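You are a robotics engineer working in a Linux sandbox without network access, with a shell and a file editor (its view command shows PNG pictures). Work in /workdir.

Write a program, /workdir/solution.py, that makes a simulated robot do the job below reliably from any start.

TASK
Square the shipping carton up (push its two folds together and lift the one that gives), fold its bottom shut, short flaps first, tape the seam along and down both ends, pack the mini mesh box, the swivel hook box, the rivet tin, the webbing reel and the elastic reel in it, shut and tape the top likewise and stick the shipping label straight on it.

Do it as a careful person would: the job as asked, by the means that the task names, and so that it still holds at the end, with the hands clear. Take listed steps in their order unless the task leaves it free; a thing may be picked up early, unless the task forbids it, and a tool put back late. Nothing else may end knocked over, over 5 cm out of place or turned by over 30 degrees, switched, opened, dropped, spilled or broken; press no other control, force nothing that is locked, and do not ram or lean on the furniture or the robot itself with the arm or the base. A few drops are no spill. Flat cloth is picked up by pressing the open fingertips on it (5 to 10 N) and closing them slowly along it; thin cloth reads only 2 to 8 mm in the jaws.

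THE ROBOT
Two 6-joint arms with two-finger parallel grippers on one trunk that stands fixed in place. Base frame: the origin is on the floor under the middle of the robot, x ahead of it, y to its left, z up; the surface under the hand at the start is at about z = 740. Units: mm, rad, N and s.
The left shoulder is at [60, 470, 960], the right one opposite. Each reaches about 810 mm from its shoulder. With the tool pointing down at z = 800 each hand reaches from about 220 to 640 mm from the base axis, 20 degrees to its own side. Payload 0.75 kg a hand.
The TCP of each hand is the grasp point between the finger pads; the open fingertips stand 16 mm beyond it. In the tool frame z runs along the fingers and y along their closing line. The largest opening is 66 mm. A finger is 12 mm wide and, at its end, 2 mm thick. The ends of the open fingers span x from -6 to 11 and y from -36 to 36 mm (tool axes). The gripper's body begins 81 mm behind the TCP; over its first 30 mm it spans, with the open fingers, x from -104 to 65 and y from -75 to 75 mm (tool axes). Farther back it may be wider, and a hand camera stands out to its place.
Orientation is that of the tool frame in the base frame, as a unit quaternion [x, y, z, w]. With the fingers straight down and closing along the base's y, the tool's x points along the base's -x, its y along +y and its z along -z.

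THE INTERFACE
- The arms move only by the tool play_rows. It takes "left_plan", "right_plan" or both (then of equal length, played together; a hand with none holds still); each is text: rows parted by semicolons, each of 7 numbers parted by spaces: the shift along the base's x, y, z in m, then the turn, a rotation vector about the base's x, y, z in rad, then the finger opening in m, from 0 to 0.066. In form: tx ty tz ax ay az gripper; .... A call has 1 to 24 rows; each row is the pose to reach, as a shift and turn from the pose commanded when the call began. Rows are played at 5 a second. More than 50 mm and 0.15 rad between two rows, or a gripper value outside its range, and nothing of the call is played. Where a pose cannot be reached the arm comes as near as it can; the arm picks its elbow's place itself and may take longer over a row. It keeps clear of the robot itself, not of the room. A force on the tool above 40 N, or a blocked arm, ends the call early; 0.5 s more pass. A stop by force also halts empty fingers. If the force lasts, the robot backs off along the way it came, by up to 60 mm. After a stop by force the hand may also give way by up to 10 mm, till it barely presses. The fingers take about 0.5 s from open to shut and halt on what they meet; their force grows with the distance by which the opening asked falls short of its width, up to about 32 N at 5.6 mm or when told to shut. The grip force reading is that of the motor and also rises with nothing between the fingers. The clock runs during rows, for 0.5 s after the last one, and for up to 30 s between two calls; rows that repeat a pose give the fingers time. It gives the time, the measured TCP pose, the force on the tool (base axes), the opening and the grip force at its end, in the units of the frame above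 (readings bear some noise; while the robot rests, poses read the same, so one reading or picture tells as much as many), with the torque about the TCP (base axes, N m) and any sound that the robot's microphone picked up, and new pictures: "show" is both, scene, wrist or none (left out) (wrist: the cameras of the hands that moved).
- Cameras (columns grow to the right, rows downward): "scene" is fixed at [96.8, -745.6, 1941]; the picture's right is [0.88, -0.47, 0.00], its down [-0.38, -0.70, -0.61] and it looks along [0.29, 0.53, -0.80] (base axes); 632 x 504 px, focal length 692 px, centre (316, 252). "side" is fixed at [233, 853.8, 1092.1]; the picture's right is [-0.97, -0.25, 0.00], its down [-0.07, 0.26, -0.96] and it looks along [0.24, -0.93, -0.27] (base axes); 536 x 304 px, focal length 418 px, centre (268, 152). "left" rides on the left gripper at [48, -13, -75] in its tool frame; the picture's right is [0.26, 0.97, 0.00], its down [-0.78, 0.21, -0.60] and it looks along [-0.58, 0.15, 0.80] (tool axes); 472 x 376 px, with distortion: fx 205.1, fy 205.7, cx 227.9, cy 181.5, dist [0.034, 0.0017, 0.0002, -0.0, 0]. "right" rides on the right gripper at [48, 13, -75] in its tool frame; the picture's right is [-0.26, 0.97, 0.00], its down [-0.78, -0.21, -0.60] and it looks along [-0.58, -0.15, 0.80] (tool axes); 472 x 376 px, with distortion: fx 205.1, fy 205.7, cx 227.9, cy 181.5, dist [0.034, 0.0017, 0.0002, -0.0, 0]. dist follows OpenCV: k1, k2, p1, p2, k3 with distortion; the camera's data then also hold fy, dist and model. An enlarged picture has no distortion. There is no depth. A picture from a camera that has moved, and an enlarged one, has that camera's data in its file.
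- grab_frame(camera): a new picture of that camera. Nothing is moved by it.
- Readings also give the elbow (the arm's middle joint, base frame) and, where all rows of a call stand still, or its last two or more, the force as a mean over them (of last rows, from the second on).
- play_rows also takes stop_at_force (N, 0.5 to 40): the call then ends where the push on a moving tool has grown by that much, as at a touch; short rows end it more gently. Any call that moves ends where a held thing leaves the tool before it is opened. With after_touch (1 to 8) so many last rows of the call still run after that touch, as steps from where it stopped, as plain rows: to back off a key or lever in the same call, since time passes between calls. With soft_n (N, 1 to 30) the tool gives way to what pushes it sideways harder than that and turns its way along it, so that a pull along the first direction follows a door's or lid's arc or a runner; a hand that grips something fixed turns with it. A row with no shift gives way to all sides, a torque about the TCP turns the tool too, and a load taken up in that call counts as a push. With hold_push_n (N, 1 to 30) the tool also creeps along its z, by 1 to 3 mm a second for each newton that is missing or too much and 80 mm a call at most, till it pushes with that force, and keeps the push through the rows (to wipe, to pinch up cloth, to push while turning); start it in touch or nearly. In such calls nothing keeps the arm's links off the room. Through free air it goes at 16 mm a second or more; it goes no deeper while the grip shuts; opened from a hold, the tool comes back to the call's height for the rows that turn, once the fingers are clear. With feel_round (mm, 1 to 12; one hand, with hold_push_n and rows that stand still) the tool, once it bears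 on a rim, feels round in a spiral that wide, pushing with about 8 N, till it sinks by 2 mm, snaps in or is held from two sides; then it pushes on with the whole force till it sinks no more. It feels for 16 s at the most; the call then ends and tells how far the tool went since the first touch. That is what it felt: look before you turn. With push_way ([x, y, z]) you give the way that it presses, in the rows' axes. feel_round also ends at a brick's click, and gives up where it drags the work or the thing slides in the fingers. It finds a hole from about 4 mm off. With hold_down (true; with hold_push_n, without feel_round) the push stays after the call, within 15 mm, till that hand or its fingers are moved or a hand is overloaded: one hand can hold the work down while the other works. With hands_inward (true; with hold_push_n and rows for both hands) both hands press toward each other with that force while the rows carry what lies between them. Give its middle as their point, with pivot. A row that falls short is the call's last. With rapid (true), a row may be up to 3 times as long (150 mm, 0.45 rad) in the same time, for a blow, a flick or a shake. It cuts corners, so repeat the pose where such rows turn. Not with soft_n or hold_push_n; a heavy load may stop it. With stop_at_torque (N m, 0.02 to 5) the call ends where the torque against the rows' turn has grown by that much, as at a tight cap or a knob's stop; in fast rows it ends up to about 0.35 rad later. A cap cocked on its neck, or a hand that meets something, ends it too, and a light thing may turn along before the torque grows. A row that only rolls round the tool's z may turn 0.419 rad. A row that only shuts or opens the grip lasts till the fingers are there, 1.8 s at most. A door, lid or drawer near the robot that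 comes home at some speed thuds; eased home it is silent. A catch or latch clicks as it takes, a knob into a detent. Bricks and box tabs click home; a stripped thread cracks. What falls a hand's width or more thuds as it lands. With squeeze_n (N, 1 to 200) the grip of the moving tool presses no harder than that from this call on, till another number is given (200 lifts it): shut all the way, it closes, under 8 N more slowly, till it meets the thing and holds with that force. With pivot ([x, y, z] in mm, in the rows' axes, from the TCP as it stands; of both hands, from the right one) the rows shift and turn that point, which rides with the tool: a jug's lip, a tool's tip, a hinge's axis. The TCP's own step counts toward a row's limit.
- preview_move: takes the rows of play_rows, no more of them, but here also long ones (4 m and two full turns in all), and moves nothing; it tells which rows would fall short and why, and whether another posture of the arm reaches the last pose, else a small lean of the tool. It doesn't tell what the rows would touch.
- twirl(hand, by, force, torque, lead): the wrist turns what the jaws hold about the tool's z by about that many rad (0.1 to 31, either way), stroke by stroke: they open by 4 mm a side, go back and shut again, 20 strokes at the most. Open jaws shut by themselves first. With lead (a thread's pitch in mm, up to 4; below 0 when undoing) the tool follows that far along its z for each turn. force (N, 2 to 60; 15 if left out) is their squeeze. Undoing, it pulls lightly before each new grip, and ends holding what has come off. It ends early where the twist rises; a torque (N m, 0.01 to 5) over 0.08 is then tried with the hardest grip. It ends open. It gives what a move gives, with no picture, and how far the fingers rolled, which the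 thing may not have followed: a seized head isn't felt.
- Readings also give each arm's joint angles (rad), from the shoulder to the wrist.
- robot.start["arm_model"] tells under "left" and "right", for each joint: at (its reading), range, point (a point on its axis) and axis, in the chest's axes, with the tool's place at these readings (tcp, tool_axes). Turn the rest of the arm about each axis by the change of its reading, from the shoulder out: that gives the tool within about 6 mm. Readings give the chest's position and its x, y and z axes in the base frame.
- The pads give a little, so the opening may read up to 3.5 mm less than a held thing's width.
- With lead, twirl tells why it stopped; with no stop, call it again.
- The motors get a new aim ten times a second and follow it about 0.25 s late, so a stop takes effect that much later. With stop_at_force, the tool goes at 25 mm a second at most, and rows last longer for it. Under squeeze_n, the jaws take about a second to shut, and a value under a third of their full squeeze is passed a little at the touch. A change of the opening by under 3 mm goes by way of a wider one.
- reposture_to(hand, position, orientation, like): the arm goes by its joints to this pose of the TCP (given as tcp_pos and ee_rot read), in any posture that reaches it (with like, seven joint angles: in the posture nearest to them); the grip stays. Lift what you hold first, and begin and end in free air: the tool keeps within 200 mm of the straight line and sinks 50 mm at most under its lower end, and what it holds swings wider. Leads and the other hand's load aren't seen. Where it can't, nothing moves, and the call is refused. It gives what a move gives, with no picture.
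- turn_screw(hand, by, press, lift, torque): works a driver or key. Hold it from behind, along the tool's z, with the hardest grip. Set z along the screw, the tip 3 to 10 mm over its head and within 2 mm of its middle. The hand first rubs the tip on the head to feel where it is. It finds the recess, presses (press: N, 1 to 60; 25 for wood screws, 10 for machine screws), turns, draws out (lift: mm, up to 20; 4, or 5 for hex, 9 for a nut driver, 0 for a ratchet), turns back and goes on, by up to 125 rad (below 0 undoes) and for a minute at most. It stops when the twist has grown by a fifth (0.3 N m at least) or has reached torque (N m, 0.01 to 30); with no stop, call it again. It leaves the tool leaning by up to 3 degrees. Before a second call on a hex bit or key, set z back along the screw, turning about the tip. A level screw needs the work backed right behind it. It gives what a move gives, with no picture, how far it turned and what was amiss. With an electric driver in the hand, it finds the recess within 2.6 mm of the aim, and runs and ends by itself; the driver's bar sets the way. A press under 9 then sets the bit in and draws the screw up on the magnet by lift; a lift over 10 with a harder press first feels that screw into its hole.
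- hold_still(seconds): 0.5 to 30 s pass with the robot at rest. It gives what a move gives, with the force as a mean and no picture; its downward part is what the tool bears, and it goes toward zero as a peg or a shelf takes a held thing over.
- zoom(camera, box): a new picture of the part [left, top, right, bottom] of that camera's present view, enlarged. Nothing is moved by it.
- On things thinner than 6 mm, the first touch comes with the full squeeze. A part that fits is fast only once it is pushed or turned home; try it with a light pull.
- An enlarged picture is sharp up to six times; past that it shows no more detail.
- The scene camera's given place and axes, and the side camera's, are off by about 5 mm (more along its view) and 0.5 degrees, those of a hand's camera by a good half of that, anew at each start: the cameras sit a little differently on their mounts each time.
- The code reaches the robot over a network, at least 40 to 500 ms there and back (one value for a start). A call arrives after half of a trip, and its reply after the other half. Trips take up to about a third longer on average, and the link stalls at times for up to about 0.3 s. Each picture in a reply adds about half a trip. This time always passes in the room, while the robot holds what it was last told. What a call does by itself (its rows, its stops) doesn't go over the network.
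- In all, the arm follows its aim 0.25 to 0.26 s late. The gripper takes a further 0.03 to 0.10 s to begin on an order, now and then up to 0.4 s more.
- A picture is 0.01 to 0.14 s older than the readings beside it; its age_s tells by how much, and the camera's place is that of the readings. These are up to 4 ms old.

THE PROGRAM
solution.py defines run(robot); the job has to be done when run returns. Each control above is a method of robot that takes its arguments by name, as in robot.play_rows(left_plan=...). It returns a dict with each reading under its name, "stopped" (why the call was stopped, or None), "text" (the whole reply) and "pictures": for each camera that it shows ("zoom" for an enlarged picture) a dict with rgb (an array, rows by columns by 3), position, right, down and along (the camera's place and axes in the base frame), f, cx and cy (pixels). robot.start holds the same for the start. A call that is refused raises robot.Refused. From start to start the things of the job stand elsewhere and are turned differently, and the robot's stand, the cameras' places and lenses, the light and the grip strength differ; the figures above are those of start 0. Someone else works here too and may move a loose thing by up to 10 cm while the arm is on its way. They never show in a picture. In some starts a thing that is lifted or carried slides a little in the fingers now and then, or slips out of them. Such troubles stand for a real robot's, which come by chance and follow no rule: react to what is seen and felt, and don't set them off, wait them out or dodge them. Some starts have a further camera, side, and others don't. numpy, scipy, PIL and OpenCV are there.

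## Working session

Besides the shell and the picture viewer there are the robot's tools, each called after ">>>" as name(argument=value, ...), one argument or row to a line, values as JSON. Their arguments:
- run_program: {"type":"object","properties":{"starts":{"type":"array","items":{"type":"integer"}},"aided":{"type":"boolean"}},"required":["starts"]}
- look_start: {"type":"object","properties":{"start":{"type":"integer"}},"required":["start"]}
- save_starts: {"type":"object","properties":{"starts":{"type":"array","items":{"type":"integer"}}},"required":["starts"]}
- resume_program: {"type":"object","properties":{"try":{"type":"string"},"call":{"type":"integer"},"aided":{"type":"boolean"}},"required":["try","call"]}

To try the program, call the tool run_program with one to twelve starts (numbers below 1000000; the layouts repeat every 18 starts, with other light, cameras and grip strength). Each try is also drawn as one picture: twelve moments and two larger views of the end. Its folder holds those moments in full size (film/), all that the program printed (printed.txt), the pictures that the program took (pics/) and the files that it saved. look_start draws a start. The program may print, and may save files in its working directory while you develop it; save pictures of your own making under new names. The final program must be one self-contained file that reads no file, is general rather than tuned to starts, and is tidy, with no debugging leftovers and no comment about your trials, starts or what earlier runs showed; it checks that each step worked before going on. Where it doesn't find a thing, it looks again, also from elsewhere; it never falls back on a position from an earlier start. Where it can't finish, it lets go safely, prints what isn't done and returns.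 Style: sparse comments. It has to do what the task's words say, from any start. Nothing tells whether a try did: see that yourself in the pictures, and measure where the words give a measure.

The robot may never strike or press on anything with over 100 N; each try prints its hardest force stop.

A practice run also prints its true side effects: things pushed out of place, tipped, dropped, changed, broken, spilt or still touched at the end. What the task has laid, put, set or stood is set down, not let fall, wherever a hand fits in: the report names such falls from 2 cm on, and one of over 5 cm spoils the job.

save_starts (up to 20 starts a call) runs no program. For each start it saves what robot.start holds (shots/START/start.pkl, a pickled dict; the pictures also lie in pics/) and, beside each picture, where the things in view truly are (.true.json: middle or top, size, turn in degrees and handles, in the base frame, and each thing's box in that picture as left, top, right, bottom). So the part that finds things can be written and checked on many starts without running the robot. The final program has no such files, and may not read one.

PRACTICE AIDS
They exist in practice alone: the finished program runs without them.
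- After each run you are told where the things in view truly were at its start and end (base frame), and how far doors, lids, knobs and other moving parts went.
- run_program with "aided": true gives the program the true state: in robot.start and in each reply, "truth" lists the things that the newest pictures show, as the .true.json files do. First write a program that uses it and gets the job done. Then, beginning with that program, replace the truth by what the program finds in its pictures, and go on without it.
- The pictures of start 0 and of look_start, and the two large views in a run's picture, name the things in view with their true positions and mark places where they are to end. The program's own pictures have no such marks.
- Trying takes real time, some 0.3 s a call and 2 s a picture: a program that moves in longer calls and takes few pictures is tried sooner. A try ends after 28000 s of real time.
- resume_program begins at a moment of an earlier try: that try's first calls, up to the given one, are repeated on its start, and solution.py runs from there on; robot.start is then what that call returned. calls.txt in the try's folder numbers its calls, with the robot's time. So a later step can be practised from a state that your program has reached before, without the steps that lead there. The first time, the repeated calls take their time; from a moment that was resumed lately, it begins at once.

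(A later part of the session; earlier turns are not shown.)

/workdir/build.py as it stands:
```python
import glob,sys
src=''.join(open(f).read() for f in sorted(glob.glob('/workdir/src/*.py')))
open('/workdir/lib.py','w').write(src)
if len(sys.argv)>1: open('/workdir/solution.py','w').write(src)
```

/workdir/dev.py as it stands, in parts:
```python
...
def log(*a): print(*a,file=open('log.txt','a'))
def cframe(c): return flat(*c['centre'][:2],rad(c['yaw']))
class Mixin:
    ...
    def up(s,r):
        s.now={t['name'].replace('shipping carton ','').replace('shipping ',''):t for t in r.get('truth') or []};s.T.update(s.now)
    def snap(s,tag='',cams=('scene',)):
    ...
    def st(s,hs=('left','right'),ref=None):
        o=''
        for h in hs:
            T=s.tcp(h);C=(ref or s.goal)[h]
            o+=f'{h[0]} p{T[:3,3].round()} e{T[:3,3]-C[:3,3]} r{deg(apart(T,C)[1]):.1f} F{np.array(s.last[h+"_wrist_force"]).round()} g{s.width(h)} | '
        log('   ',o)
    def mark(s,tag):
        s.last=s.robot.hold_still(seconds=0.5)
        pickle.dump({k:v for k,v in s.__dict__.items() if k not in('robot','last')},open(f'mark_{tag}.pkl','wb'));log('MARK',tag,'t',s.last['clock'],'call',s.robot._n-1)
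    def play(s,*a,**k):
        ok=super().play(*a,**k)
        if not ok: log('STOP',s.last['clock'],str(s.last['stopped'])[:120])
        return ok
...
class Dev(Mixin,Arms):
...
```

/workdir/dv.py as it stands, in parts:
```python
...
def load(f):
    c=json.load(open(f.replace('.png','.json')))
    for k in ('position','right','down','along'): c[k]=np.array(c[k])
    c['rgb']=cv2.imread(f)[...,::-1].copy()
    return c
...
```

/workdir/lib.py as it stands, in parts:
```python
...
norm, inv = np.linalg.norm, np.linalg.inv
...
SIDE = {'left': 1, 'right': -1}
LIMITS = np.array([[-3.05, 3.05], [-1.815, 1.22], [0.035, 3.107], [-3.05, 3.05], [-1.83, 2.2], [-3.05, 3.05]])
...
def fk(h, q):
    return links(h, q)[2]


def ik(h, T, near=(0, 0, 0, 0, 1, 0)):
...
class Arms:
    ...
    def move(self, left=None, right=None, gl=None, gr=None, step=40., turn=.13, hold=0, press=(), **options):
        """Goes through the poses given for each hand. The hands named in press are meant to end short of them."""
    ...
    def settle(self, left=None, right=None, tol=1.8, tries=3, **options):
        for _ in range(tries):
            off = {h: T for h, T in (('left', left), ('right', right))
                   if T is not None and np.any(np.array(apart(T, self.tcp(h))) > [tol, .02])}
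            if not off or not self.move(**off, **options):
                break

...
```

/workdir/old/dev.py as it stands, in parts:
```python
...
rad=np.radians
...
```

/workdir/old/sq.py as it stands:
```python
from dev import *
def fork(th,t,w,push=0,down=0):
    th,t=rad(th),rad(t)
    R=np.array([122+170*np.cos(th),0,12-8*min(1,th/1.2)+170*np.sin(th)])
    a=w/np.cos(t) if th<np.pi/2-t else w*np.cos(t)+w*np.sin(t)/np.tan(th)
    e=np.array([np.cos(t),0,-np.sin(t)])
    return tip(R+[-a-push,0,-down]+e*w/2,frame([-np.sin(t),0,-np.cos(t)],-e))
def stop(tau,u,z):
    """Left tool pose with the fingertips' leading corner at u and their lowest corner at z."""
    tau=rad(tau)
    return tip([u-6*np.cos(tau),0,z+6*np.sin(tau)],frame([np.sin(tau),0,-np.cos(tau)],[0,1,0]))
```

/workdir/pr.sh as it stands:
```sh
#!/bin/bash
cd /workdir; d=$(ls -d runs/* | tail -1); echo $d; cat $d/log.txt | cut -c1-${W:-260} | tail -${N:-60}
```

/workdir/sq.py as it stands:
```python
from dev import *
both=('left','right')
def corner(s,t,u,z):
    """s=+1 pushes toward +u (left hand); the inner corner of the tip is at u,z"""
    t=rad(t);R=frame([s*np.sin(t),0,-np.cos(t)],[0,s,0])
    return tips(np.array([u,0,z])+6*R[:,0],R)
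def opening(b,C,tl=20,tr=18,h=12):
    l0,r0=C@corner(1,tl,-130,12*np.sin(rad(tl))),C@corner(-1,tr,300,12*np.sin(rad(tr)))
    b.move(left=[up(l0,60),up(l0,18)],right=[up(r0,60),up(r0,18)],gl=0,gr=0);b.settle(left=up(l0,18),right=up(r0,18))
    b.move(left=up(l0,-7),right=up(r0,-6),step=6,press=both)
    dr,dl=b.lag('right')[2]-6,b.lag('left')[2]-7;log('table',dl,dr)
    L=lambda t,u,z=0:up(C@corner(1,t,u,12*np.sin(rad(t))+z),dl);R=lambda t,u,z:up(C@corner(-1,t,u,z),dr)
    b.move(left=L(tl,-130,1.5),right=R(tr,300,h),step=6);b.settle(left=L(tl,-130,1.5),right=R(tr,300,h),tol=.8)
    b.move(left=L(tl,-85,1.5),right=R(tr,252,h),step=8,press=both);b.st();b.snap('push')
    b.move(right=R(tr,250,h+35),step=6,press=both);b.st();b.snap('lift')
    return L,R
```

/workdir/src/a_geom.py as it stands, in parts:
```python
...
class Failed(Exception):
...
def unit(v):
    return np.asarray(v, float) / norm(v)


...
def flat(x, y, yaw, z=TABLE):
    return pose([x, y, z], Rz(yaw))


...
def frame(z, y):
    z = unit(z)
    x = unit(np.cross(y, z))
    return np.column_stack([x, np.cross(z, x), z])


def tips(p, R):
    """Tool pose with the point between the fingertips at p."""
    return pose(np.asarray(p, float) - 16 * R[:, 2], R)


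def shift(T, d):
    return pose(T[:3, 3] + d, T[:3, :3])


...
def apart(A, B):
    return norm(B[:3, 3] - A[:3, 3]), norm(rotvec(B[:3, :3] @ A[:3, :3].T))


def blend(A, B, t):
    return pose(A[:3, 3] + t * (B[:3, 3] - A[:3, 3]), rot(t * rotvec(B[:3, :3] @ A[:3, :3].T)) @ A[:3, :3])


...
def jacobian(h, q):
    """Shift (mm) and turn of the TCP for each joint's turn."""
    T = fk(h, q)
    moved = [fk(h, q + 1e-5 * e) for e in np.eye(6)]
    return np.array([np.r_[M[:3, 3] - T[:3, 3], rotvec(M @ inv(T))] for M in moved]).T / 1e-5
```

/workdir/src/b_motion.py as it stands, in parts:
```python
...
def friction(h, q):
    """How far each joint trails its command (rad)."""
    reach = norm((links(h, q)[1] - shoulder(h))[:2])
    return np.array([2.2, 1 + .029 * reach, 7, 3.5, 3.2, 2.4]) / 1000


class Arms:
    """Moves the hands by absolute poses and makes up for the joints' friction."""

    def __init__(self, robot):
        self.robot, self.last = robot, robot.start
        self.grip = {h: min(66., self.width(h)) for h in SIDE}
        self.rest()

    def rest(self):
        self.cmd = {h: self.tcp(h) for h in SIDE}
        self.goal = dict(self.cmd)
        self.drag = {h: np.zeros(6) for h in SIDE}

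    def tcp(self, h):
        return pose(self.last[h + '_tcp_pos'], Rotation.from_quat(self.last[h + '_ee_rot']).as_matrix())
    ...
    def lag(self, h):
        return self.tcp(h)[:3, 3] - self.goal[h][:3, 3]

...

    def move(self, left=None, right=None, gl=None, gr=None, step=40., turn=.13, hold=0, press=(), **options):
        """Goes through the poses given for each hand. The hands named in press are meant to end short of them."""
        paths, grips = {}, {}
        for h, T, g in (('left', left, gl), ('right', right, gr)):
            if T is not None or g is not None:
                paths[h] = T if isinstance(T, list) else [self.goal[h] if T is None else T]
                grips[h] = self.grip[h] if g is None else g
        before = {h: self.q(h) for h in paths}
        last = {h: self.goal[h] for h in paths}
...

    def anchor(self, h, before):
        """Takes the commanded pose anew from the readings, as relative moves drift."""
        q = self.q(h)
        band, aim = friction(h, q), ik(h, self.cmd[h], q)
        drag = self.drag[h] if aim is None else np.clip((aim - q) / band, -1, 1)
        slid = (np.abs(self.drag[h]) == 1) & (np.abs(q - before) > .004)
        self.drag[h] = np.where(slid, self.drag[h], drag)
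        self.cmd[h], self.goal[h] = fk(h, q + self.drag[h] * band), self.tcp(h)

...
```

>>> run_program(
  starts=[13],
  aided=true,
)

```text
start 13: the program ran to its end; ended at 27 s after 25 calls; force stops 0; side effects: none; picture: runs/030_start13/film.png
truly, at the start (base frame, mm): shipping carton middle [465.0, 38.0, 742.0], turned -100.0 degrees; mini mesh box middle [406.0, 343.0, 762.0], turned 97.0 degrees; shipping carton inside top [421.0, 46.0, 828.0], turned -100.0 degrees; swivel hook box middle [496.0, 309.0, 757.0], turned 97.0 degrees; rivet tin middle [484.0, 410.0, 756.0], turned 97.0 degrees; webbing reel middle [583.0, 314.0, 759.0], turned 97.0 degrees; elastic reel middle [571.0, 413.0, 765.0], turned 97.0 degrees; shipping label middle [672.0, -316.0, 815.0], turned -122.0 degrees; picking tray middle [496.0, 354.0, 746.0], turned 97.0 degrees; shipping carton back bottom flap middle [342.0, -112.0, 752.0], turned to 0.0 degrees (shut 90.0, open 0.0); shipping carton front bottom flap middle [373.0, 55.0, 742.0], turned to 0.0 degrees (shut 90.0, open 0.0); shipping carton back wall middle [435.0, -129.0, 752.0], turned to 178.0 degrees (shut 90.0, open 0.0); shipping carton left bottom flap middle [383.0, 89.0, 749.0], turned to 0.0 degrees (shut 90.0, open 0.0); shipping carton left wall middle [471.0, 73.0, 749.0], turned to 2.0 degrees (shut 90.0, open 0.0); shipping carton left top flap middle [560.0, 57.0, 749.0], turned to 0.0 degrees (shut 90.0, open 0.0); shipping carton back top flap middle [527.0, -146.0, 752.0], turned to 0.0 degrees (shut 90.0, open 0.0)
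truly, at the end (base frame, mm): shipping carton middle [474.0, 43.0, 742.0], turned -99.0 degrees; mini mesh box middle [406.0, 343.0, 762.0], turned 97.0 degrees; shipping carton inside top [430.0, 50.0, 828.0], turned -99.0 degrees; swivel hook box middle [496.0, 309.0, 757.0], turned 97.0 degrees; rivet tin middle [484.0, 410.0, 756.0], turned 97.0 degrees; webbing reel middle [583.0, 314.0, 759.0], turned 97.0 degrees; elastic reel middle [571.0, 413.0, 765.0], turned 97.0 degrees; shipping label middle [672.0, -316.0, 815.0], turned -122.0 degrees; shipping carton left wall middle [480.0, 78.0, 749.0], turned to 2.0 degrees (shut 90.0, open 0.0); shipping carton back wall middle [447.0, -125.0, 752.0], turned to 178.0 degrees (shut 90.0, open 0.0); shipping carton left bottom flap middle [391.0, 92.0, 749.0], turned to 0.0 degrees (shut 90.0, open 0.0); shipping carton back bottom flap middle [354.0, -110.0, 752.0], turned to 0.0 degrees (shut 90.0, open 0.0); shipping carton left top flap middle [569.0, 63.0, 749.0], turned to 0.0 degrees (shut 90.0, open 0.0); shipping carton front bottom flap middle [382.0, 58.0, 742.0], turned to 0.1 degrees (shut 90.0, open 0.0); shipping carton front top flap middle [567.0, 28.0, 742.0], turned to 0.1 degrees (shut 90.0, open 0.0); shipping carton back top flap middle [539.0, -140.0, 752.0], turned to 0.0 degrees (shut 90.0, open 0.0)
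truly, parts that move: shipping carton back bottom flap turns from 90 (shut) to 0 (open) degrees: 0 at the start, 0 to 0 on the way, 0 at the end; shipping carton front bottom flap turns from 90 (shut) to 0 (open) degrees: 0 at the start, 0 to 0.1 on the way, 0.1 at the end; shipping carton back wall turns from 90 (shut) to 0 (open) degrees: 178 at the start, 178 to 178 on the way, 178 at the end; shipping carton left bottom flap turns from 90 (shut) to 0 (open) degrees: 0 at the start, 0 to 0 on the way, 0 at the end; shipping carton left wall turns from 90 (shut) to 0 (open) degrees: 2 at the start, 2 to 2 on the way, 2 at the end; shipping carton left top flap turns from 90 (shut) to 0 (open) degrees: 0 at the start, 0 to 0 on the way, 0 at the end; shipping carton back top flap turns from 90 (shut) to 0 (open) degrees: 0 at the start, 0 to 0 on the way, 0 at the end; shipping carton right top flap turns from 90 (shut) to 0 (open) degrees: -0 at the start, -0 to -0 on the way, 0 at the end
```

```bash
cd /workdir; ./pr.sh; python3 -c "
import pickle,glob,numpy as np
np.set_printoptions(precision=2,suppress=True,linewidth=200)
D=np.array(pickle.load(open(sorted(glob.glob('runs/*/D.pkl'))[-1],'rb')))
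for j in range(6):
    out=[]
    for k in range(2):
      for s in (slice(k,16,2),slice(16+k,32,2)):
        x,y=D[s,0,j],D[s,1,j];p=np.polyfit(x,y,1);out.append('K=%.0f off=%.2f res=%.2f rng=%.3f'%(-p[0],p[1],np.std(y-np.polyval(p,x)),np.ptp(x)))
    print(j,' | '.join(out))
"
```

```text
runs/030_start13
0 K=103 off=0.12 res=0.45 rng=0.030 | K=83 off=0.23 res=0.49 rng=0.034 | K=70 off=-0.08 res=0.22 rng=0.033 | K=50 off=0.04 res=0.39 rng=0.035
1 K=75 off=-2.19 res=0.93 rng=0.047 | K=121 off=-1.90 res=0.80 rng=0.042 | K=164 off=-1.64 res=0.67 rng=0.041 | K=159 off=-2.20 res=0.38 rng=0.045
2 K=144 off=-0.55 res=0.96 rng=0.039 | K=160 off=-1.86 res=0.73 rng=0.021 | K=236 off=-0.30 res=0.59 rng=0.027 | K=185 off=-0.10 res=0.51 rng=0.036
3 K=26 off=0.10 res=0.16 rng=0.014 | K=17 off=0.19 res=0.18 rng=0.022 | K=7 off=0.02 res=0.29 rng=0.021 | K=24 off=0.22 res=0.44 rng=0.031
4 K=50 off=0.51 res=1.80 rng=0.020 | K=115 off=0.80 res=1.50 rng=0.029 | K=148 off=-0.19 res=1.06 rng=0.032 | K=141 off=-0.16 res=0.91 rng=0.027
5 K=-3 off=0.02 res=0.04 rng=0.010 | K=4 off=0.01 res=0.03 rng=0.015 | K=1 off=0.02 res=0.07 rng=0.027 | K=-0 off=0.04 res=0.08 rng=0.030cat: runs/030_start13/log.txt: No such file or directory
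```

```bash
cd /workdir; cat > solution.py <<'E'
import sys
sys.path.insert(0,'/workdir')
from sq import *
@guard
def run(robot):
    b=Dev(robot);D=[]
    C=cframe(b.T['carton'])
    for tl,tr,h in ((20,18,4),(40,35,8)):
        l0,r0=C@corner(1,tl,-130,12*np.sin(rad(tl))),C@corner(-1,tr,300,12*np.sin(rad(tr)))
        b.move(left=[up(l0,18)],right=[up(r0,18)],gl=0,gr=0);b.settle(left=up(l0,18),right=up(r0,18))
        b.move(left=up(l0,0),right=up(r0,5),step=6)
        u=C[:3,0]
        for d in (15,25,35,45,55,35,15):
            b.move(left=shift(l0,u*d),right=shift(r0,-u*d+Z*4),step=8,press=both)
            for h in both:
                q=b.q(h);dq=ik(h,b.cmd[h],q)-ik(h,b.tcp(h),q);J=jacobian(h,q);f=u*SIDE[h]
                log(h[0],d,(dq*1000).round(),(J.T@np.r_[f,np.cross(b.tcp(h)[:3,2]*16,f)*1e0]*[1,1,1,1,1,1]).round() if 0 else (J[:3].T@f+J[3:].T@np.cross(b.tcp(h)[:3,2]*16,f)).round(),(-(J[:3].T@b.last[h+'_wrist_force']+J[3:].T@b.last[h+'_moment']*1000)/100).round(),np.array(b.last[h+'_wrist_force']).round())
        b.move(left=up(l0,3),right=up(r0,5),step=10);b.up(robot.grab_frame(camera='scene'));C=cframe(b.T['carton'])
E
```

```text
(no output)
```

>>> run_program(
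  starts=[13],
  aided=true,
)

```text
start 13: the program ran to its end; ended at 26 s after 24 calls; force stops 2, the hardest at 54 N; side effects: none; picture: runs/031_start13/film.png
truly, at the start (base frame, mm): shipping carton middle [465.0, 38.0, 742.0], turned -100.0 degrees; mini mesh box middle [406.0, 343.0, 762.0], turned 97.0 degrees; shipping carton inside top [421.0, 46.0, 828.0], turned -100.0 degrees; swivel hook box middle [496.0, 309.0, 757.0], turned 97.0 degrees; rivet tin middle [484.0, 410.0, 756.0], turned 97.0 degrees; webbing reel middle [583.0, 314.0, 759.0], turned 97.0 degrees; elastic reel middle [571.0, 413.0, 765.0], turned 97.0 degrees; shipping label middle [672.0, -316.0, 815.0], turned -122.0 degrees; picking tray middle [496.0, 354.0, 746.0], turned 97.0 degrees; shipping carton back bottom flap middle [342.0, -112.0, 752.0], turned to 0.0 degrees (shut 90.0, open 0.0); shipping carton front bottom flap middle [373.0, 55.0, 742.0], turned to 0.0 degrees (shut 90.0, open 0.0); shipping carton back wall middle [435.0, -129.0, 752.0], turned to 178.0 degrees (shut 90.0, open 0.0); shipping carton left bottom flap middle [383.0, 89.0, 749.0], turned to 0.0 degrees (shut 90.0, open 0.0); shipping carton left wall middle [471.0, 73.0, 749.0], turned to 2.0 degrees (shut 90.0, open 0.0); shipping carton left top flap middle [560.0, 57.0, 749.0], turned to 0.0 degrees (shut 90.0, open 0.0); shipping carton back top flap middle [527.0, -146.0, 752.0], turned to 0.0 degrees (shut 90.0, open 0.0)
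truly, at the end (base frame, mm): shipping carton middle [464.0, 46.0, 742.0], turned -99.0 degrees; mini mesh box middle [406.0, 343.0, 762.0], turned 97.0 degrees; shipping carton inside top [420.0, 53.0, 828.0], turned -99.0 degrees; swivel hook box middle [496.0, 309.0, 757.0], turned 97.0 degrees; rivet tin middle [484.0, 410.0, 756.0], turned 97.0 degrees; webbing reel middle [583.0, 314.0, 759.0], turned 97.0 degrees; elastic reel middle [571.0, 413.0, 765.0], turned 97.0 degrees; shipping label middle [672.0, -316.0, 815.0], turned -122.0 degrees; shipping carton left wall middle [470.0, 81.0, 749.0], turned to 2.0 degrees (shut 90.0, open 0.0); shipping carton right wall middle [433.0, -156.0, 745.0], turned to 2.0 degrees (shut 90.0, open 0.0); blue tape gun middle [433.0, -377.0, 769.0], turned -5.0 degrees; shipping carton left top flap middle [559.0, 67.0, 749.0], turned to 0.0 degrees (shut 90.0, open 0.0); shipping carton right bottom flap middle [344.0, -142.0, 745.0], turned to -0.0 degrees (shut 90.0, open 0.0); shipping carton left bottom flap middle [381.0, 95.0, 749.0], turned to 0.0 degrees (shut 90.0, open 0.0); shipping carton back wall middle [438.0, -121.0, 752.0], turned to 178.0 degrees (shut 90.0, open 0.0); shipping carton right top flap middle [521.0, -170.0, 745.0], turned to -0.0 degrees (shut 90.0, open 0.0)
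truly, parts that move: shipping carton back bottom flap turns from 90 (shut) to 0 (open) degrees: 0 at the start, 0 to 0 on the way, 0 at the end; shipping carton front bottom flap turns from 90 (shut) to 0 (open) degrees: 0 at the start, 0 to 0.1 on the way, 0.1 at the end; shipping carton back wall turns from 90 (shut) to 0 (open) degrees: 178 at the start, 178 to 178 on the way, 178 at the end; shipping carton left bottom flap turns from 90 (shut) to 0 (open) degrees: 0 at the start, 0 to 0 on the way, 0 at the end; shipping carton left wall turns from 90 (shut) to 0 (open) degrees: 2 at the start, 2 to 2 on the way, 2 at the end; shipping carton left top flap turns from 90 (shut) to 0 (open) degrees: 0 at the start, 0 to 0 on the way, 0 at the end; shipping carton back top flap turns from 90 (shut) to 0 (open) degrees: 0 at the start, 0 to 0 on the way, 0 at the end; shipping carton right top flap turns from 90 (shut) to 0 (open) degrees: -0 at the start, -0 to -0 on the way, -0 at the end
```

```bash
cd /workdir; ./pr.sh | sort -s -k1,1 | tr -s ' ' | sed 's/\.//g'
```

```text
STOP 103 stopped in row 2 (right hand): the force on the tool passed its limit at 54 N (the readings are from after the stop); th
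STOP 118 stopped in row 5 (right hand): the force on the tool passed its limit at 46 N (the readings are from after the stop); th
l 15 [ 18 15 -8 1 -10 1] [ 474 -67 -117 157 -8 0] [ 8 13 -24 5 -20 -1] [-9 8 7]
l 25 [28 15 -8 5 -8 6] [ 477 -69 -120 157 -12 0] [ 18 8 -24 7 -19 -1] [-7 9 6]
l 35 [ 47 19 -17 5 -3 11] [ 481 -69 -119 157 -13 0] [ 32 5 -31 12 -20 -1] [-8 13 6]
l 45 [0 0 0 0 0 0] [ 484 -69 -117 158 -13 0] [-2 5 11 -2 6 0] [ 2 -2 -0]
l 55 [0 0 0 0 0 0] [ 488 -68 -116 158 -13 -0] [ 1 5 -4 0 -3 -0] [-2 2 2]
l 35 [ 51 -10 -9 10 8 12] [ 484 -68 -118 155 -10 0] [48 1 20 11 18 0] [11 4 -3]
l 15 [ 8 -16 6 7 2 2] [ 477 -68 -118 154 -8 -0] [14 5 25 1 17 0] [ 8 -3 -2]
l 15 [ 24 16 -2 10 -13 -6] [480 -37 -64 120 70 0] [ 13 21 -20 7 -20 -1] [-9 9 9]
l 25 [ 39 18 -4 18 -14 -10] [482 -39 -66 119 71 0] [ 26 36 -13 8 -19 -0] [-8 12 12]
l 35 [55 20 -6 18 -4 3] [487 -40 -68 117 72 0] [ 34 17 -19 11 -13 -0] [-7 12 8]
l 45 [78 19 -3 23 -2 -1] [495 -39 -65 116 74 -0] [ 55 21 -22 14 -12 -1] [-7 17 9]
l 55 [101 21 -5 28 2 -3] [500 -38 -65 116 75 -0] [ 81 22 -18 18 -4 -1] [-4 21 8]
l 35 [ 57 -13 14 14 3 -9] [491 -38 -65 117 73 0] [46 -3 9 6 17 -1] [ 6 6 -2]
l 15 [ 4 -14 17 8 -4 -15] [478 -41 -70 120 68 0] [16 -3 19 -2 18 0] [ 8 -2 -4]
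r 15 [ 13 13 -14 -6 -0 8] [ 311 -120 -249 101 -26 0] [ 10 7 -27 4 -12 -1] [-7 -7 6]
r 25 [ 30 15 -17 -1 -10 7] [ 313 -121 -251 103 -32 0] [ 12 17 -43 7 -23 -1] [-12 -10 12]
r 35 [ 50 22 -29 4 -22 8] [ 313 -121 -250 106 -37 0] [ 29 36 -61 12 -36 -2] [-18 -19 21]
r 45 [0 0 0 0 0 0] [ 312 -123 -252 109 -43 -0] [ 12 38 -23 5 -19 -1] [-10 -9 16]
r 55 [0 0 0 0 0 0] [ 313 -122 -251 109 -41 -0] [-1 19 1 -0 -4 -0] [-2 -1 6]
r 35 [ 48 17 -19 18 -30 -15] [ 315 -122 -250 107 -39 -0] [ 34 53 -51 13 -37 -1] [-16 -20 26]
r 15 [ 1 -16 11 2 -4 2] [ 312 -121 -252 101 -29 0] [ 8 1 23 -1 12 0] [ 7 2 -3]
r 15 [ 10 15 -20 -18 -4 27] [ 311 -96 -198 75 109 0] [ -1 1 -18 4 -8 -0] [-5 -3 3]
r 25 [ 29 17 -21 -9 -3 22] [ 315 -97 -200 74 108 -0] [ 14 13 -22 6 -6 -0] [-6 -8 8]
r 35 [ 50 19 -20 -8 1 23] [ 323 -97 -200 73 108 0] [ 29 17 -28 8 -3 -0] [ -8 -13 10]
r 45 [ 72 18 -17 0 3 13] [ 331 -97 -199 73 107 -0] [ 44 20 -37 11 -1 -0] [-10 -18 12]
r 55 [ 95 21 -21 1 5 16] [ 337 -98 -199 72 107 -0] [ 59 28 -36 12 3 -0] [-10 -21 14]
r 35 [39 -8 4 7 10 6] [ 324 -99 -203 74 106 -0] [30 7 11 1 14 1] [ 4 -6 1]
r 15 [ 3 -8 4 -3 4 7] [ 314 -96 -198 75 108 0] [ 4 -7 15 -3 9 -0] [ 5 2 -4]
runs/031_start13
```

```bash
cd /workdir; python3 - <<'E'
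s=open('src/b_motion.py').read()
s=s.replace('''class Arms:''','''def give(h, q, force):
    """How far each joint yields while the fingertips exert this force (rad)."""
    if not np.any(force):
        return np.zeros(6)
    wrench = np.r_[force, np.cross(fk(h, q)[:3, 2] * 16, force)]
    return jacobian(h, q).T @ wrench / np.array([70, 250, 220, 55, 60, 10]) / 1000


class Arms:''')
s=s.replace('''        self.drag = {h: np.zeros(6) for h in SIDE}
''','''        self.drag = {h: np.zeros(6) for h in SIDE}
        self.force = {h: np.zeros(3) for h in SIDE}
''')
a=s.index('    def move(');b=s.index('    def anchor(')
s=s[:a]+'''    def move(self, left=None, right=None, gl=None, gr=None, fl=None, fr=None, step=40., turn=.13, hold=0, press=(),
             **options):
        """Goes through the poses given for each hand, with opening gl, gr and exerting the force fl, fr.
        The hands named in press are meant to end short of their poses."""
        paths, grips, forces = {}, {}, {}
        for h, T, g, f in (('left', left, gl, fl), ('right', right, gr, fr)):
            if T is not None or g is not None or f is not None:
                paths[h] = T if isinstance(T, list) else [self.goal[h] if T is None else T]
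                grips[h] = self.grip[h] if g is None else g
                forces[h] = f if isinstance(f, list) else [self.force[h] if f is None else f * np.ones(3)]
        before = {h: self.q(h) for h in paths}
        last = {h: (self.goal[h], self.force[h]) for h in paths}
        q = {h: ik(h, self.goal[h], before[h]) for h in paths}
        q = {h: before[h] if q[h] is None else q[h] for h in paths}
        drag, rows = dict(self.drag), []
        for k in range(max(map(len, [*paths.values(), *forces.values()]))):
            nxt = {h: (paths[h][min(k, len(paths[h]) - 1)], forces[h][min(k, len(forces[h]) - 1)]) for h in paths}
            n = 1 + int(max(max(*np.divide(apart(last[h][0], nxt[h][0]), [step, turn]), norm(nxt[h][1] - last[h][1]) / 3)
                            for h in paths) - 1e-3)
            for t in np.arange(1, n + 1) / n:
                row = {}
                for h in paths:
                    new = ik(h, blend(last[h][0], nxt[h][0], t), q[h])
                    if new is None or np.abs(new - q[h]).max() > 2 or (new < LIMITS[:, 0]).any() or (new > LIMITS[:, 1]).any():
                        raise Failed('the %s hand cannot reach %s' % (h, nxt[h][0][:3, 3].round()))
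                    drag[h] = np.clip(drag[h] + (new - q[h]) / .002, -1, 1)
                    load = give(h, new, last[h][1] + t * (nxt[h][1] - last[h][1]))
                    q[h], row[h] = new, fk(h, new + drag[h] * friction(h, new) + load)
                rows.append(row)
            last = nxt
        if not self.play(rows + rows[-1:] * hold, grips, **options):
            return False
        self.drag = drag
        for h in paths:
            self.goal[h], self.force[h] = last[h]
            if h not in press and not self.force[h].any():
                self.anchor(h, before[h])
        return True

'''+s[b:]
open('src/b_motion.py','w').write(s)
E
python3 build.py; cat > sq.py <<'E'
from dev import *
both=('left','right')
def corner(s,t,u,z):
    """s=+1 pushes toward +u (left hand); the inner corner of the tip is at u,z"""
    t=rad(t);R=frame([s*np.sin(t),0,-np.cos(t)],[0,s,0])
    return tips(np.array([u,0,z])+6*R[:,0],R)
def opening(b,C,tl=20,tr=18,h=10,P=16):
    u=C[:3,0]
    l0,r0=C@corner(1,tl,-130,12*np.sin(rad(tl))),C@corner(-1,tr,300,12*np.sin(rad(tr)))
    b.move(left=[up(l0,60),up(l0,18)],right=[up(r0,60),up(r0,18)],gl=0,gr=0);b.settle(left=up(l0,18),right=up(r0,18))
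    b.move(left=up(l0,-7),right=up(r0,-6),step=6,press=both)
    dr,dl=b.lag('right')[2]-6,b.lag('left')[2]-7;log('table',dl,dr)
    L=lambda t,u,z=0:up(C@corner(1,t,u,12*np.sin(rad(t))+z),dl);R=lambda t,u,z:up(C@corner(-1,t,u,z),dr)
    b.move(left=L(tl,-130),right=R(tr,300,h),fl=-4*Z,step=6);b.settle(right=R(tr,300,h),tol=.8)
    b.move(right=R(tr,274,h),step=6,press=both);b.st()
    b.move(right=R(tr,280,h),fl=P*u-6*Z,fr=-P*u);b.st();b.snap('push')
    b.move(right=R(tr,276,h+35),fr=-P*.7*u,fl=P*.7*u-6*Z,step=6);b.st();b.snap('lift')
    return L,R
E
cat > solution.py <<'E'
import sys
sys.path.insert(0,'/workdir')
from sq import *
@guard
def run(robot):
    b=Dev(robot)
    C=cframe(b.T['carton']);u=C[:3,0]
    L,R=opening(b,C)
    if b.T['left wall']['now']<6:return
    for th in (30,50,70,85,100):
        p=np.array([110+170*np.cos(rad(th)),0,4+168*np.sin(rad(th))]);d=C[:3,:3]@unit(p-[-130,0,4])
        b.move(left=L(20+min(th,80)*.43,-130),right=R(18+th*.25,p[0],p[2]),fl=8*u-4*Z,fr=-8*d,step=10);b.st();b.snap(th)
    b.mark('a')
    robot.hold_still(seconds=20);b.snap('held')
    b.move(fl=0,fr=0,right=[R(18+th*.25,112+170*np.cos(rad(th)),4+170*np.sin(rad(th))) for th in (85,70,55)]+[R(30,260,190)],step=20);b.snap('rel')
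    robot.hold_still(seconds=10);b.snap('10s')
E
```

```text
(no output)
```

>>> run_program(
  starts=[13],
  aided=true,
)

```text
start 13: the program ran to its end; ended at 61 s after 31 calls; force stops 0; side effects: order hooks is still touched; picture: runs/032_start13/film.png
truly, at the start (base frame, mm): shipping carton middle [465.0, 38.0, 742.0], turned -100.0 degrees; mini mesh box middle [406.0, 343.0, 762.0], turned 97.0 degrees; shipping carton inside top [421.0, 46.0, 828.0], turned -100.0 degrees; swivel hook box middle [496.0, 309.0, 757.0], turned 97.0 degrees; rivet tin middle [484.0, 410.0, 756.0], turned 97.0 degrees; webbing reel middle [583.0, 314.0, 759.0], turned 97.0 degrees; elastic reel middle [571.0, 413.0, 765.0], turned 97.0 degrees; shipping label middle [672.0, -316.0, 815.0], turned -122.0 degrees; picking tray middle [496.0, 354.0, 746.0], turned 97.0 degrees; shipping carton back bottom flap middle [342.0, -112.0, 752.0], turned to 0.0 degrees (shut 90.0, open 0.0); shipping carton front bottom flap middle [373.0, 55.0, 742.0], turned to 0.0 degrees (shut 90.0, open 0.0); shipping carton back wall middle [435.0, -129.0, 752.0], turned to 178.0 degrees (shut 90.0, open 0.0); shipping carton left bottom flap middle [383.0, 89.0, 749.0], turned to 0.0 degrees (shut 90.0, open 0.0); shipping carton left wall middle [471.0, 73.0, 749.0], turned to 2.0 degrees (shut 90.0, open 0.0); shipping carton left top flap middle [560.0, 57.0, 749.0], turned to 0.0 degrees (shut 90.0, open 0.0); shipping carton back top flap middle [527.0, -146.0, 752.0], turned to 0.0 degrees (shut 90.0, open 0.0)
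truly, at the end (base frame, mm): shipping carton middle [469.0, 39.0, 742.0], turned -104.0 degrees; mini mesh box middle [412.0, 340.0, 762.0], turned 97.0 degrees; shipping carton inside top [425.0, 50.0, 828.0], turned -104.0 degrees; swivel hook box middle [503.0, 305.0, 757.0], turned 98.0 degrees; rivet tin middle [489.0, 407.0, 756.0], turned 97.0 degrees; webbing reel middle [589.0, 312.0, 759.0], turned 97.0 degrees; elastic reel middle [576.0, 411.0, 765.0], turned 97.0 degrees; shipping label middle [672.0, -316.0, 815.0], turned -122.0 degrees; shipping carton left wall middle [486.0, 109.0, 813.0], turned to 53.7 degrees (shut 90.0, open 0.0); shipping carton left top flap middle [573.0, 87.0, 813.0], turned to 0.0 degrees (shut 90.0, open 0.0); shipping carton left bottom flap middle [398.0, 130.0, 813.0], turned to 0.0 degrees (shut 90.0, open 0.0); shipping carton right wall middle [427.0, -127.0, 811.0], turned to 53.7 degrees (shut 90.0, open 0.0); shipping carton front top flap middle [560.0, 17.0, 742.0], turned to 0.8 degrees (shut 90.0, open 0.0); shipping carton front bottom flap middle [378.0, 62.0, 742.0], turned to 0.2 degrees (shut 90.0, open 0.0); picking tray middle [501.0, 351.0, 746.0], turned 97.0 degrees; shipping carton right top flap middle [515.0, -149.0, 811.0], turned to -0.0 degrees (shut 90.0, open 0.0)
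truly, parts that move: shipping carton back bottom flap turns from 90 (shut) to 0 (open) degrees: 0 at the start, 0 to 0 on the way, 0 at the end; shipping carton front bottom flap turns from 90 (shut) to 0 (open) degrees: 0 at the start, 0 to 0.2 on the way, 0.2 at the end; shipping carton back wall turns from 90 (shut) to 0 (open) degrees: 178 at the start, 69.3 to 178 on the way, 69.3 at the end; shipping carton left bottom flap turns from 90 (shut) to 0 (open) degrees: 0 at the start, 0 to 0 on the way, 0 at the end; shipping carton left wall turns from 90 (shut) to 0 (open) degrees: 2 at the start, 2 to 110.7 on the way, 53.7 at the end; shipping carton left top flap turns from 90 (shut) to 0 (open) degrees: 0 at the start, 0 to 0 on the way, 0 at the end; shipping carton back top flap turns from 90 (shut) to 0 (open) degrees: 0 at the start, 0 to 0 on the way, 0 at the end; shipping carton right top flap turns from 90 (shut) to 0 (open) degrees: -0 at the start, -0 to -0 on the way, -0 at the end
```

```bash
cd /workdir; W=170 ./pr.sh
```

```text
runs/032_start13
table -0.8872027925284556 2.6289937730279007
    l p[489. 177. 756.] e[-0.3 -0.1  0.3] r0.4 F[ 6. -3. -2.] g0.0 | r p[ 414. -246.  764.] e[-2.1 -3.4 -1.9] r0.5 F[-6. -4.  1.] g0.0 | 
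    l p[487. 176. 756.] e[-2.5 -0.7  0.2] r0.7 F[ 3. 16. -1.] g0.0 | r p[ 413. -245.  766.] e[-1.1  3.5  0. ] r0.7 F[  2. -13.  -5.] g0.0 | 
[push] t=14.4 BW=178 carton[466  49 742]y-100.0t0 LW=2 
    l p[486. 175. 757.] e[-3.1 -2.4  0.8] r0.4 F[ 4. 10. -1.] g0.0 | r p[ 415. -241.  801.] e[ 0.2  3.1 -0.1] r0.5 F[ -2. -10.  -4.] g0.0 | 
[lift] t=16.4 BW=166 carton[467  47 742]y-100.0t0 LW=14 
    l p[486. 175. 757.] e[-4.  -4.1  1.6] r0.5 F[2. 8. 7.] g0.0 | r p[ 419. -227.  841.] e[ 0.7  0.6 -1.1] r0.5 F[-1. -7. -2.] g0.0 | 
[30] t=18.1 BW=151 carton[467  48 743]y-100.0t1 LW=29 
    l p[486. 177. 758.] e[-4.  -4.2  2.8] r0.8 F[-3. 10. 11.] g0.0 | r p[ 429. -192.  887.] e[ 4.8 -1.4  0.7] r1.2 F[-2. -8.  3.] g0.0 | 
[50] t=19.9 BW=131 carton[467  49 744]y-100.0t1 LW=49 
    l p[491. 176. 768.] e[ 0.6 -6.  14.1] r3.8 F[-7. 12. 24.] g0.0 | r p[ 439. -141.  920.] e[5.5 0.1 5.7] r1.7 F[ -5. -10.  13.] g0.0 | 
[70] t=21.8 BW=106 carton[470  48 750]y-101.0t4 LW=74 RW=74 
    l p[495. 173. 776.] e[ 4.8 -9.  22.2] r4.2 F[-13.  13.  32.] g0.0 | r p[447. -96. 931.] e[6.5 3.4 8.5] r2.1 F[-1. -6. 12.] g0.0 | 
[85] t=23.4 BW=87 carton[472  46 755]y-102.0t6 LW=93 RW=93 
    l p[496. 173. 777.] e[ 6.1 -9.3 23.4] r5.0 F[-11.  13.  30.] g0.0 | r p[448. -55. 914.] e[ 0.1  1.4 -6. ] r0.5 F[ -9. -13.  10.] g0.0 | 
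[100] t=25.1 BW=70 carton[470  44 756]y-103.0t7 LW=110 RW=110 
MARK a t 26.4 call 25
[held] t=26.4 BW=69 carton[471  43 756]y-103.0t7 LW=111 RW=111 
[rel] t=50.2 carton[469  39 742]y-104.0t0 LW=54 RW=54 
[10s] t=50.2 carton[469  39 742]y-104.0t0 LW=54 RW=54 
```

```bash
cd /workdir
cp runs/032_start13/mark_a.pkl resume.pkl; cat > solution.py <<'E'
import sys
sys.path.insert(0,'/workdir')
from sq import *
@guard
def run(robot):
    b=Dev(robot)
    C=flat(467,48,rad(-100));R=lambda t,u,z:up(C@corner(-1,t,u,z),2.6)
    for i in range(4):robot.hold_still(seconds=30)
    b.snap('held')
    b.move(fl=0,fr=0,right=[R(18+th*.25,112+170*np.cos(rad(th)),4+170*np.sin(rad(th))) for th in (85,70,55)]+[R(30,260,190)],step=20);b.snap('rel')
    robot.hold_still(seconds=30);b.snap('30s')
E
```

```text
(no output)
```

>>> resume_program(
  try="runs/032_start13",
  call=25,
  aided=true,
)

```text
start 13: the program ran to its end; ended at 183 s after 9 calls; force stops 0; side effects: order hooks is still touched; picture: runs/033_start13/film.png
truly, at the start (base frame, mm): shipping carton middle [465.0, 38.0, 742.0], turned -100.0 degrees; mini mesh box middle [406.0, 343.0, 762.0], turned 97.0 degrees; shipping carton inside top [421.0, 46.0, 828.0], turned -100.0 degrees; swivel hook box middle [496.0, 309.0, 757.0], turned 97.0 degrees; rivet tin middle [484.0, 410.0, 756.0], turned 97.0 degrees; webbing reel middle [583.0, 314.0, 759.0], turned 97.0 degrees; elastic reel middle [571.0, 413.0, 765.0], turned 97.0 degrees; shipping label middle [672.0, -316.0, 815.0], turned -122.0 degrees; picking tray middle [496.0, 354.0, 746.0], turned 97.0 degrees; shipping carton back bottom flap middle [342.0, -112.0, 752.0], turned to 0.0 degrees (shut 90.0, open 0.0);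 shipping carton front bottom flap middle [373.0, 55.0, 742.0], turned to 0.0 degrees (shut 90.0, open 0.0); shipping carton back wall middle [435.0, -129.0, 752.0], turned to 178.0 degrees (shut 90.0, open 0.0); shipping carton left bottom flap middle [383.0, 89.0, 749.0], turned to 0.0 degrees (shut 90.0, open 0.0); shipping carton left wall middle [471.0, 73.0, 749.0], turned to 2.0 degrees (shut 90.0, open 0.0); shipping carton left top flap middle [560.0, 57.0, 749.0], turned to 0.0 degrees (shut 90.0, open 0.0); shipping carton back top flap middle [527.0, -146.0, 752.0], turned to 0.0 degrees (shut 90.0, open 0.0)
truly, at the end (base frame, mm): shipping carton middle [468.0, 38.0, 742.0], turned -103.0 degrees; mini mesh box middle [416.0, 339.0, 762.0], turned 98.0 degrees; shipping carton inside top [425.0, 48.0, 828.0], turned -103.0 degrees; swivel hook box middle [507.0, 305.0, 757.0], turned 98.0 degrees; rivet tin middle [492.0, 407.0, 756.0], turned 98.0 degrees; webbing reel middle [593.0, 312.0, 759.0], turned 98.0 degrees; elastic reel middle [579.0, 411.0, 765.0], turned 98.0 degrees; shipping label middle [672.0, -316.0, 815.0], turned -122.0 degrees; shipping carton left wall middle [485.0, 113.0, 817.0], turned to 58.2 degrees (shut 90.0, open 0.0); shipping carton left top flap middle [573.0, 92.0, 817.0], turned to -0.0 degrees (shut 90.0, open 0.0); shipping carton left bottom flap middle [398.0, 133.0, 817.0], turned to -0.0 degrees (shut 90.0, open 0.0); shipping carton right wall middle [430.0, -124.0, 815.0], turned to 58.2 degrees (shut 90.0, open 0.0); shipping carton front top flap middle [559.0, 17.0, 742.0], turned to 0.1 degrees (shut 90.0, open 0.0); shipping carton right top flap middle [518.0, -144.0, 815.0], turned to -0.0 degrees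 (shut 90.0, open 0.0); shipping carton front bottom flap middle [377.0, 59.0, 742.0], turned to 0.0 degrees (shut 90.0, open 0.0); picking tray middle [505.0, 351.0, 746.0], turned 98.0 degrees
truly, parts that move: shipping carton back bottom flap turns from 90 (shut) to 0 (open) degrees: 0 at the start, 0 to 0 on the way, 0 at the end; shipping carton front bottom flap turns from 90 (shut) to 0 (open) degrees: 0 at the start, 0 to 0 on the way, 0 at the end; shipping carton back wall turns from 90 (shut) to 0 (open) degrees: 178 at the start, 65.7 to 178 on the way, 65.7 at the end; shipping carton left bottom flap turns from 90 (shut) to 0 (open) degrees: 0 at the start, 0 to 0 on the way, -0 at the end; shipping carton left wall turns from 90 (shut) to 0 (open) degrees: 2 at the start, 2 to 114.3 on the way, 58.2 at the end; shipping carton left top flap turns from 90 (shut) to 0 (open) degrees: 0 at the start, 0 to 0 on the way, -0 at the end; shipping carton back top flap turns from 90 (shut) to 0 (open) degrees: 0 at the start, 0 to 0 on the way, 0 at the end; shipping carton right top flap turns from 90 (shut) to 0 (open) degrees: -0 at the start, -0 to -0 on the way, -0 at the end
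```

```bash
cd /workdir; W=170 ./pr.sh
```

```text
runs/033_start13
resumed
[held] t=26.5 BW=66 carton[469  36 758]y-103.0t8 LW=114 RW=114 
[rel] t=152.0 carton[468  38 742]y-103.0t0 LW=58 RW=58 
[30s] t=152.0 carton[468  38 742]y-103.0t0 LW=58 RW=58 
```

```bash
cd /workdir
cat > sq.py <<'E'
from dev import *
both=('left','right')
def corner(s,t,u,z):
    """s=+1 pushes toward +u (left hand); the inner corner of the tip is at u,z"""
    t=rad(t);R=frame([s*np.sin(t),0,-np.cos(t)],[0,s,0])
    return tips(np.array([u,0,z])+6*R[:,0],R)
def square(b,C,C1,tl=20,tr=18,h=10,P=16):
    u=C[:3,0]
    l0,r0=C@corner(1,tl,-130,12*np.sin(rad(tl))),C@corner(-1,tr,300,12*np.sin(rad(tr)))
    b.move(left=[up(l0,60),up(l0,18)],right=[up(r0,60),up(r0,18)],gl=0,gr=0);b.settle(left=up(l0,18),right=up(r0,18))
    b.move(left=up(l0,-7),right=up(r0,-6),step=6,press=both)
    dr,dl=b.lag('right')[2]-6,b.lag('left')[2]-7;log('table',dl,dr)
    L=lambda C,t,z=0:up(C@corner(1,t,-130,12*np.sin(rad(t))+z),dl);R=lambda C,t,u,z:up(C@corner(-1,t,u,z),dr)
    b.move(left=L(C,tl),right=R(C,tr,300,h),fl=-4*Z,step=6);b.settle(right=R(C,tr,300,h),tol=.8)
    b.move(right=R(C,tr,274,h),step=6,press=both)
    b.move(right=R(C,tr,280,h),fl=P*u-6*Z,fr=-P*u)
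    b.move(right=R(C,tr,276,h+35),fr=-P*.7*u,fl=P*.7*u-6*Z,step=6);b.snap('lift')
    top=lambda th:np.array([110+170*np.cos(rad(th)),4+168*np.sin(rad(th))])
    def at(C,th,tl,z=0,down=4):
        p=top(th);d=C[:3,:3]@unit([p[0]+130,0,p[1]-4])
        return dict(left=L(C,tl,z),right=R(C,18+th*.2,*p),fl=8.5*(d if z else C[:3,0])-down*Z,fr=-8.5*d)
    def go(*rows,**k): b.move(**{n:[r[n] for r in rows] for n in rows[0]},**k);b.st()
    go(at(C,30,24),at(C,45,28),step=12);b.snap(45)
    go(at(C,45,28,3,0),*[at(blend(C,C1,t),45,28,3,0) for t in (.33,.67,1)],at(C1,45,30),step=15);b.snap('shift')
    go(at(C1,60,38),at(C1,75,45),at(C1,88,48),step=12);b.snap(88)
    F=lambda g,f:C1[:3,:3]@(f*np.array([-np.sin(rad(g)),0,-np.cos(rad(g))]))
    b.move(right=R(C1,30,*top(92)),fr=F(25,13),fl=0,left=L(C1,48,3),press=both);b.st();b.snap('over')
    b.move(left=[shift(L(C1,48,20),-60*C1[:3,0]),shift(L(C1,20,150),-170*C1[:3,0])]);b.st();b.snap('alone')
    for th,g,f in ((105,20,10),(125,10,7),(146,0,6)):
        b.move(right=R(C1,20,*top(th)),fr=F(g,f),step=12);b.st(['right']);b.snap(th)
    b.robot.hold_still(seconds=10);b.snap('held')
    b.move(right=[R(C1,20,*top(th)) for th in (130,115,100)]+[R(C1,20,130,210)],fr=[F(10,4),F(15,3),F(15,1),np.zeros(3)],step=15);b.snap('rel')
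def grip(T,s,t,p=(0,0,0),out=0):
    """hand s on an end wall; T: x along u, closing line along y; tilt t about the closing line"""
    R=frame([s*np.cos(rad(t)),0,-np.sin(rad(t))],[0,s,0])
    return T@tips(np.array([-s*(122+out),0,0])+p,R)
E
cat > solution.py <<'E'
import sys
sys.path.insert(0,'/workdir')
from sq import *
@guard
def run(robot):
    b=Dev(robot)
    square(b,cframe(b.T['carton']),flat(420,-60,rad(-90)))
    b.mark('sq')
E
```

```text
(no output)
```

>>> run_program(
  starts=[13],
  aided=true,
)

```text
start 13: the program ran to its end; ended at 49 s after 34 calls; force stops 0; side effects: none; picture: runs/034_start13/film.png
truly, at the start (base frame, mm): shipping carton middle [465.0, 38.0, 742.0], turned -100.0 degrees; mini mesh box middle [406.0, 343.0, 762.0], turned 97.0 degrees; shipping carton inside top [421.0, 46.0, 828.0], turned -100.0 degrees; swivel hook box middle [496.0, 309.0, 757.0], turned 97.0 degrees; rivet tin middle [484.0, 410.0, 756.0], turned 97.0 degrees; webbing reel middle [583.0, 314.0, 759.0], turned 97.0 degrees; elastic reel middle [571.0, 413.0, 765.0], turned 97.0 degrees; shipping label middle [672.0, -316.0, 815.0], turned -122.0 degrees; picking tray middle [496.0, 354.0, 746.0], turned 97.0 degrees; shipping carton back bottom flap middle [342.0, -112.0, 752.0], turned to 0.0 degrees (shut 90.0, open 0.0); shipping carton front bottom flap middle [373.0, 55.0, 742.0], turned to 0.0 degrees (shut 90.0, open 0.0); shipping carton back wall middle [435.0, -129.0, 752.0], turned to 178.0 degrees (shut 90.0, open 0.0); shipping carton left bottom flap middle [383.0, 89.0, 749.0], turned to 0.0 degrees (shut 90.0, open 0.0); shipping carton left wall middle [471.0, 73.0, 749.0], turned to 2.0 degrees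 (shut 90.0, open 0.0); shipping carton left top flap middle [560.0, 57.0, 749.0], turned to 0.0 degrees (shut 90.0, open 0.0); shipping carton back top flap middle [527.0, -146.0, 752.0], turned to 0.0 degrees (shut 90.0, open 0.0)
truly, at the end (base frame, mm): shipping carton middle [434.0, -22.0, 742.0], turned -92.0 degrees; mini mesh box middle [406.0, 343.0, 762.0], turned 97.0 degrees; shipping carton inside top [390.0, -20.0, 828.0], turned -92.0 degrees; swivel hook box middle [496.0, 309.0, 757.0], turned 97.0 degrees; rivet tin middle [484.0, 410.0, 756.0], turned 97.0 degrees; webbing reel middle [583.0, 314.0, 759.0], turned 97.0 degrees; elastic reel middle [571.0, 413.0, 765.0], turned 97.0 degrees; shipping label middle [672.0, -316.0, 815.0], turned -122.0 degrees; shipping carton right wall middle [431.0, -138.0, 829.0], turned to 93.4 degrees (shut 90.0, open 0.0); shipping carton left wall middle [438.0, 105.0, 828.0], turned to 93.4 degrees (shut 90.0, open 0.0); shipping carton right bottom flap middle [341.0, -136.0, 828.0], turned to -0.0 degrees (shut 90.0, open 0.0); shipping carton right top flap middle [521.0, -141.0, 828.0], turned to -0.0 degrees (shut 90.0, open 0.0); shipping carton left bottom flap middle [348.0, 108.0, 828.0], turned to 0.0 degrees (shut 90.0, open 0.0); shipping carton left top flap middle [528.0, 103.0, 828.0], turned to 0.0 degrees (shut 90.0, open 0.0); shipping carton back wall middle [435.0, -11.0, 915.0], turned to 86.6 degrees (shut 90.0, open 0.0); shipping carton back bottom flap middle [341.0, -9.0, 915.0], turned to 0.0 degrees (shut 90.0, open 0.0)
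truly, parts that move: shipping carton back bottom flap turns from 90 (shut) to 0 (open) degrees: 0 at the start, 0 to 0 on the way, 0 at the end; shipping carton front bottom flap turns from 90 (shut) to 0 (open) degrees: 0 at the start, 0 to 0.1 on the way, 0.1 at the end; shipping carton back wall turns from 90 (shut) to 0 (open) degrees: 178 at the start, 45 to 178 on the way, 86.6 at the end; shipping carton left bottom flap turns from 90 (shut) to 0 (open) degrees: 0 at the start, 0 to 0 on the way, 0 at the end; shipping carton left wall turns from 90 (shut) to 0 (open) degrees: 2 at the start, 2 to 135 on the way, 93.4 at the end; shipping carton left top flap turns from 90 (shut) to 0 (open) degrees: 0 at the start, 0 to 0 on the way, 0 at the end; shipping carton back top flap turns from 90 (shut) to 0 (open) degrees: 0 at the start, 0 to 0 on the way, 0 at the end; shipping carton right top flap turns from 90 (shut) to 0 (open) degrees: -0 at the start, -0 to -0 on the way, -0 at the end
```

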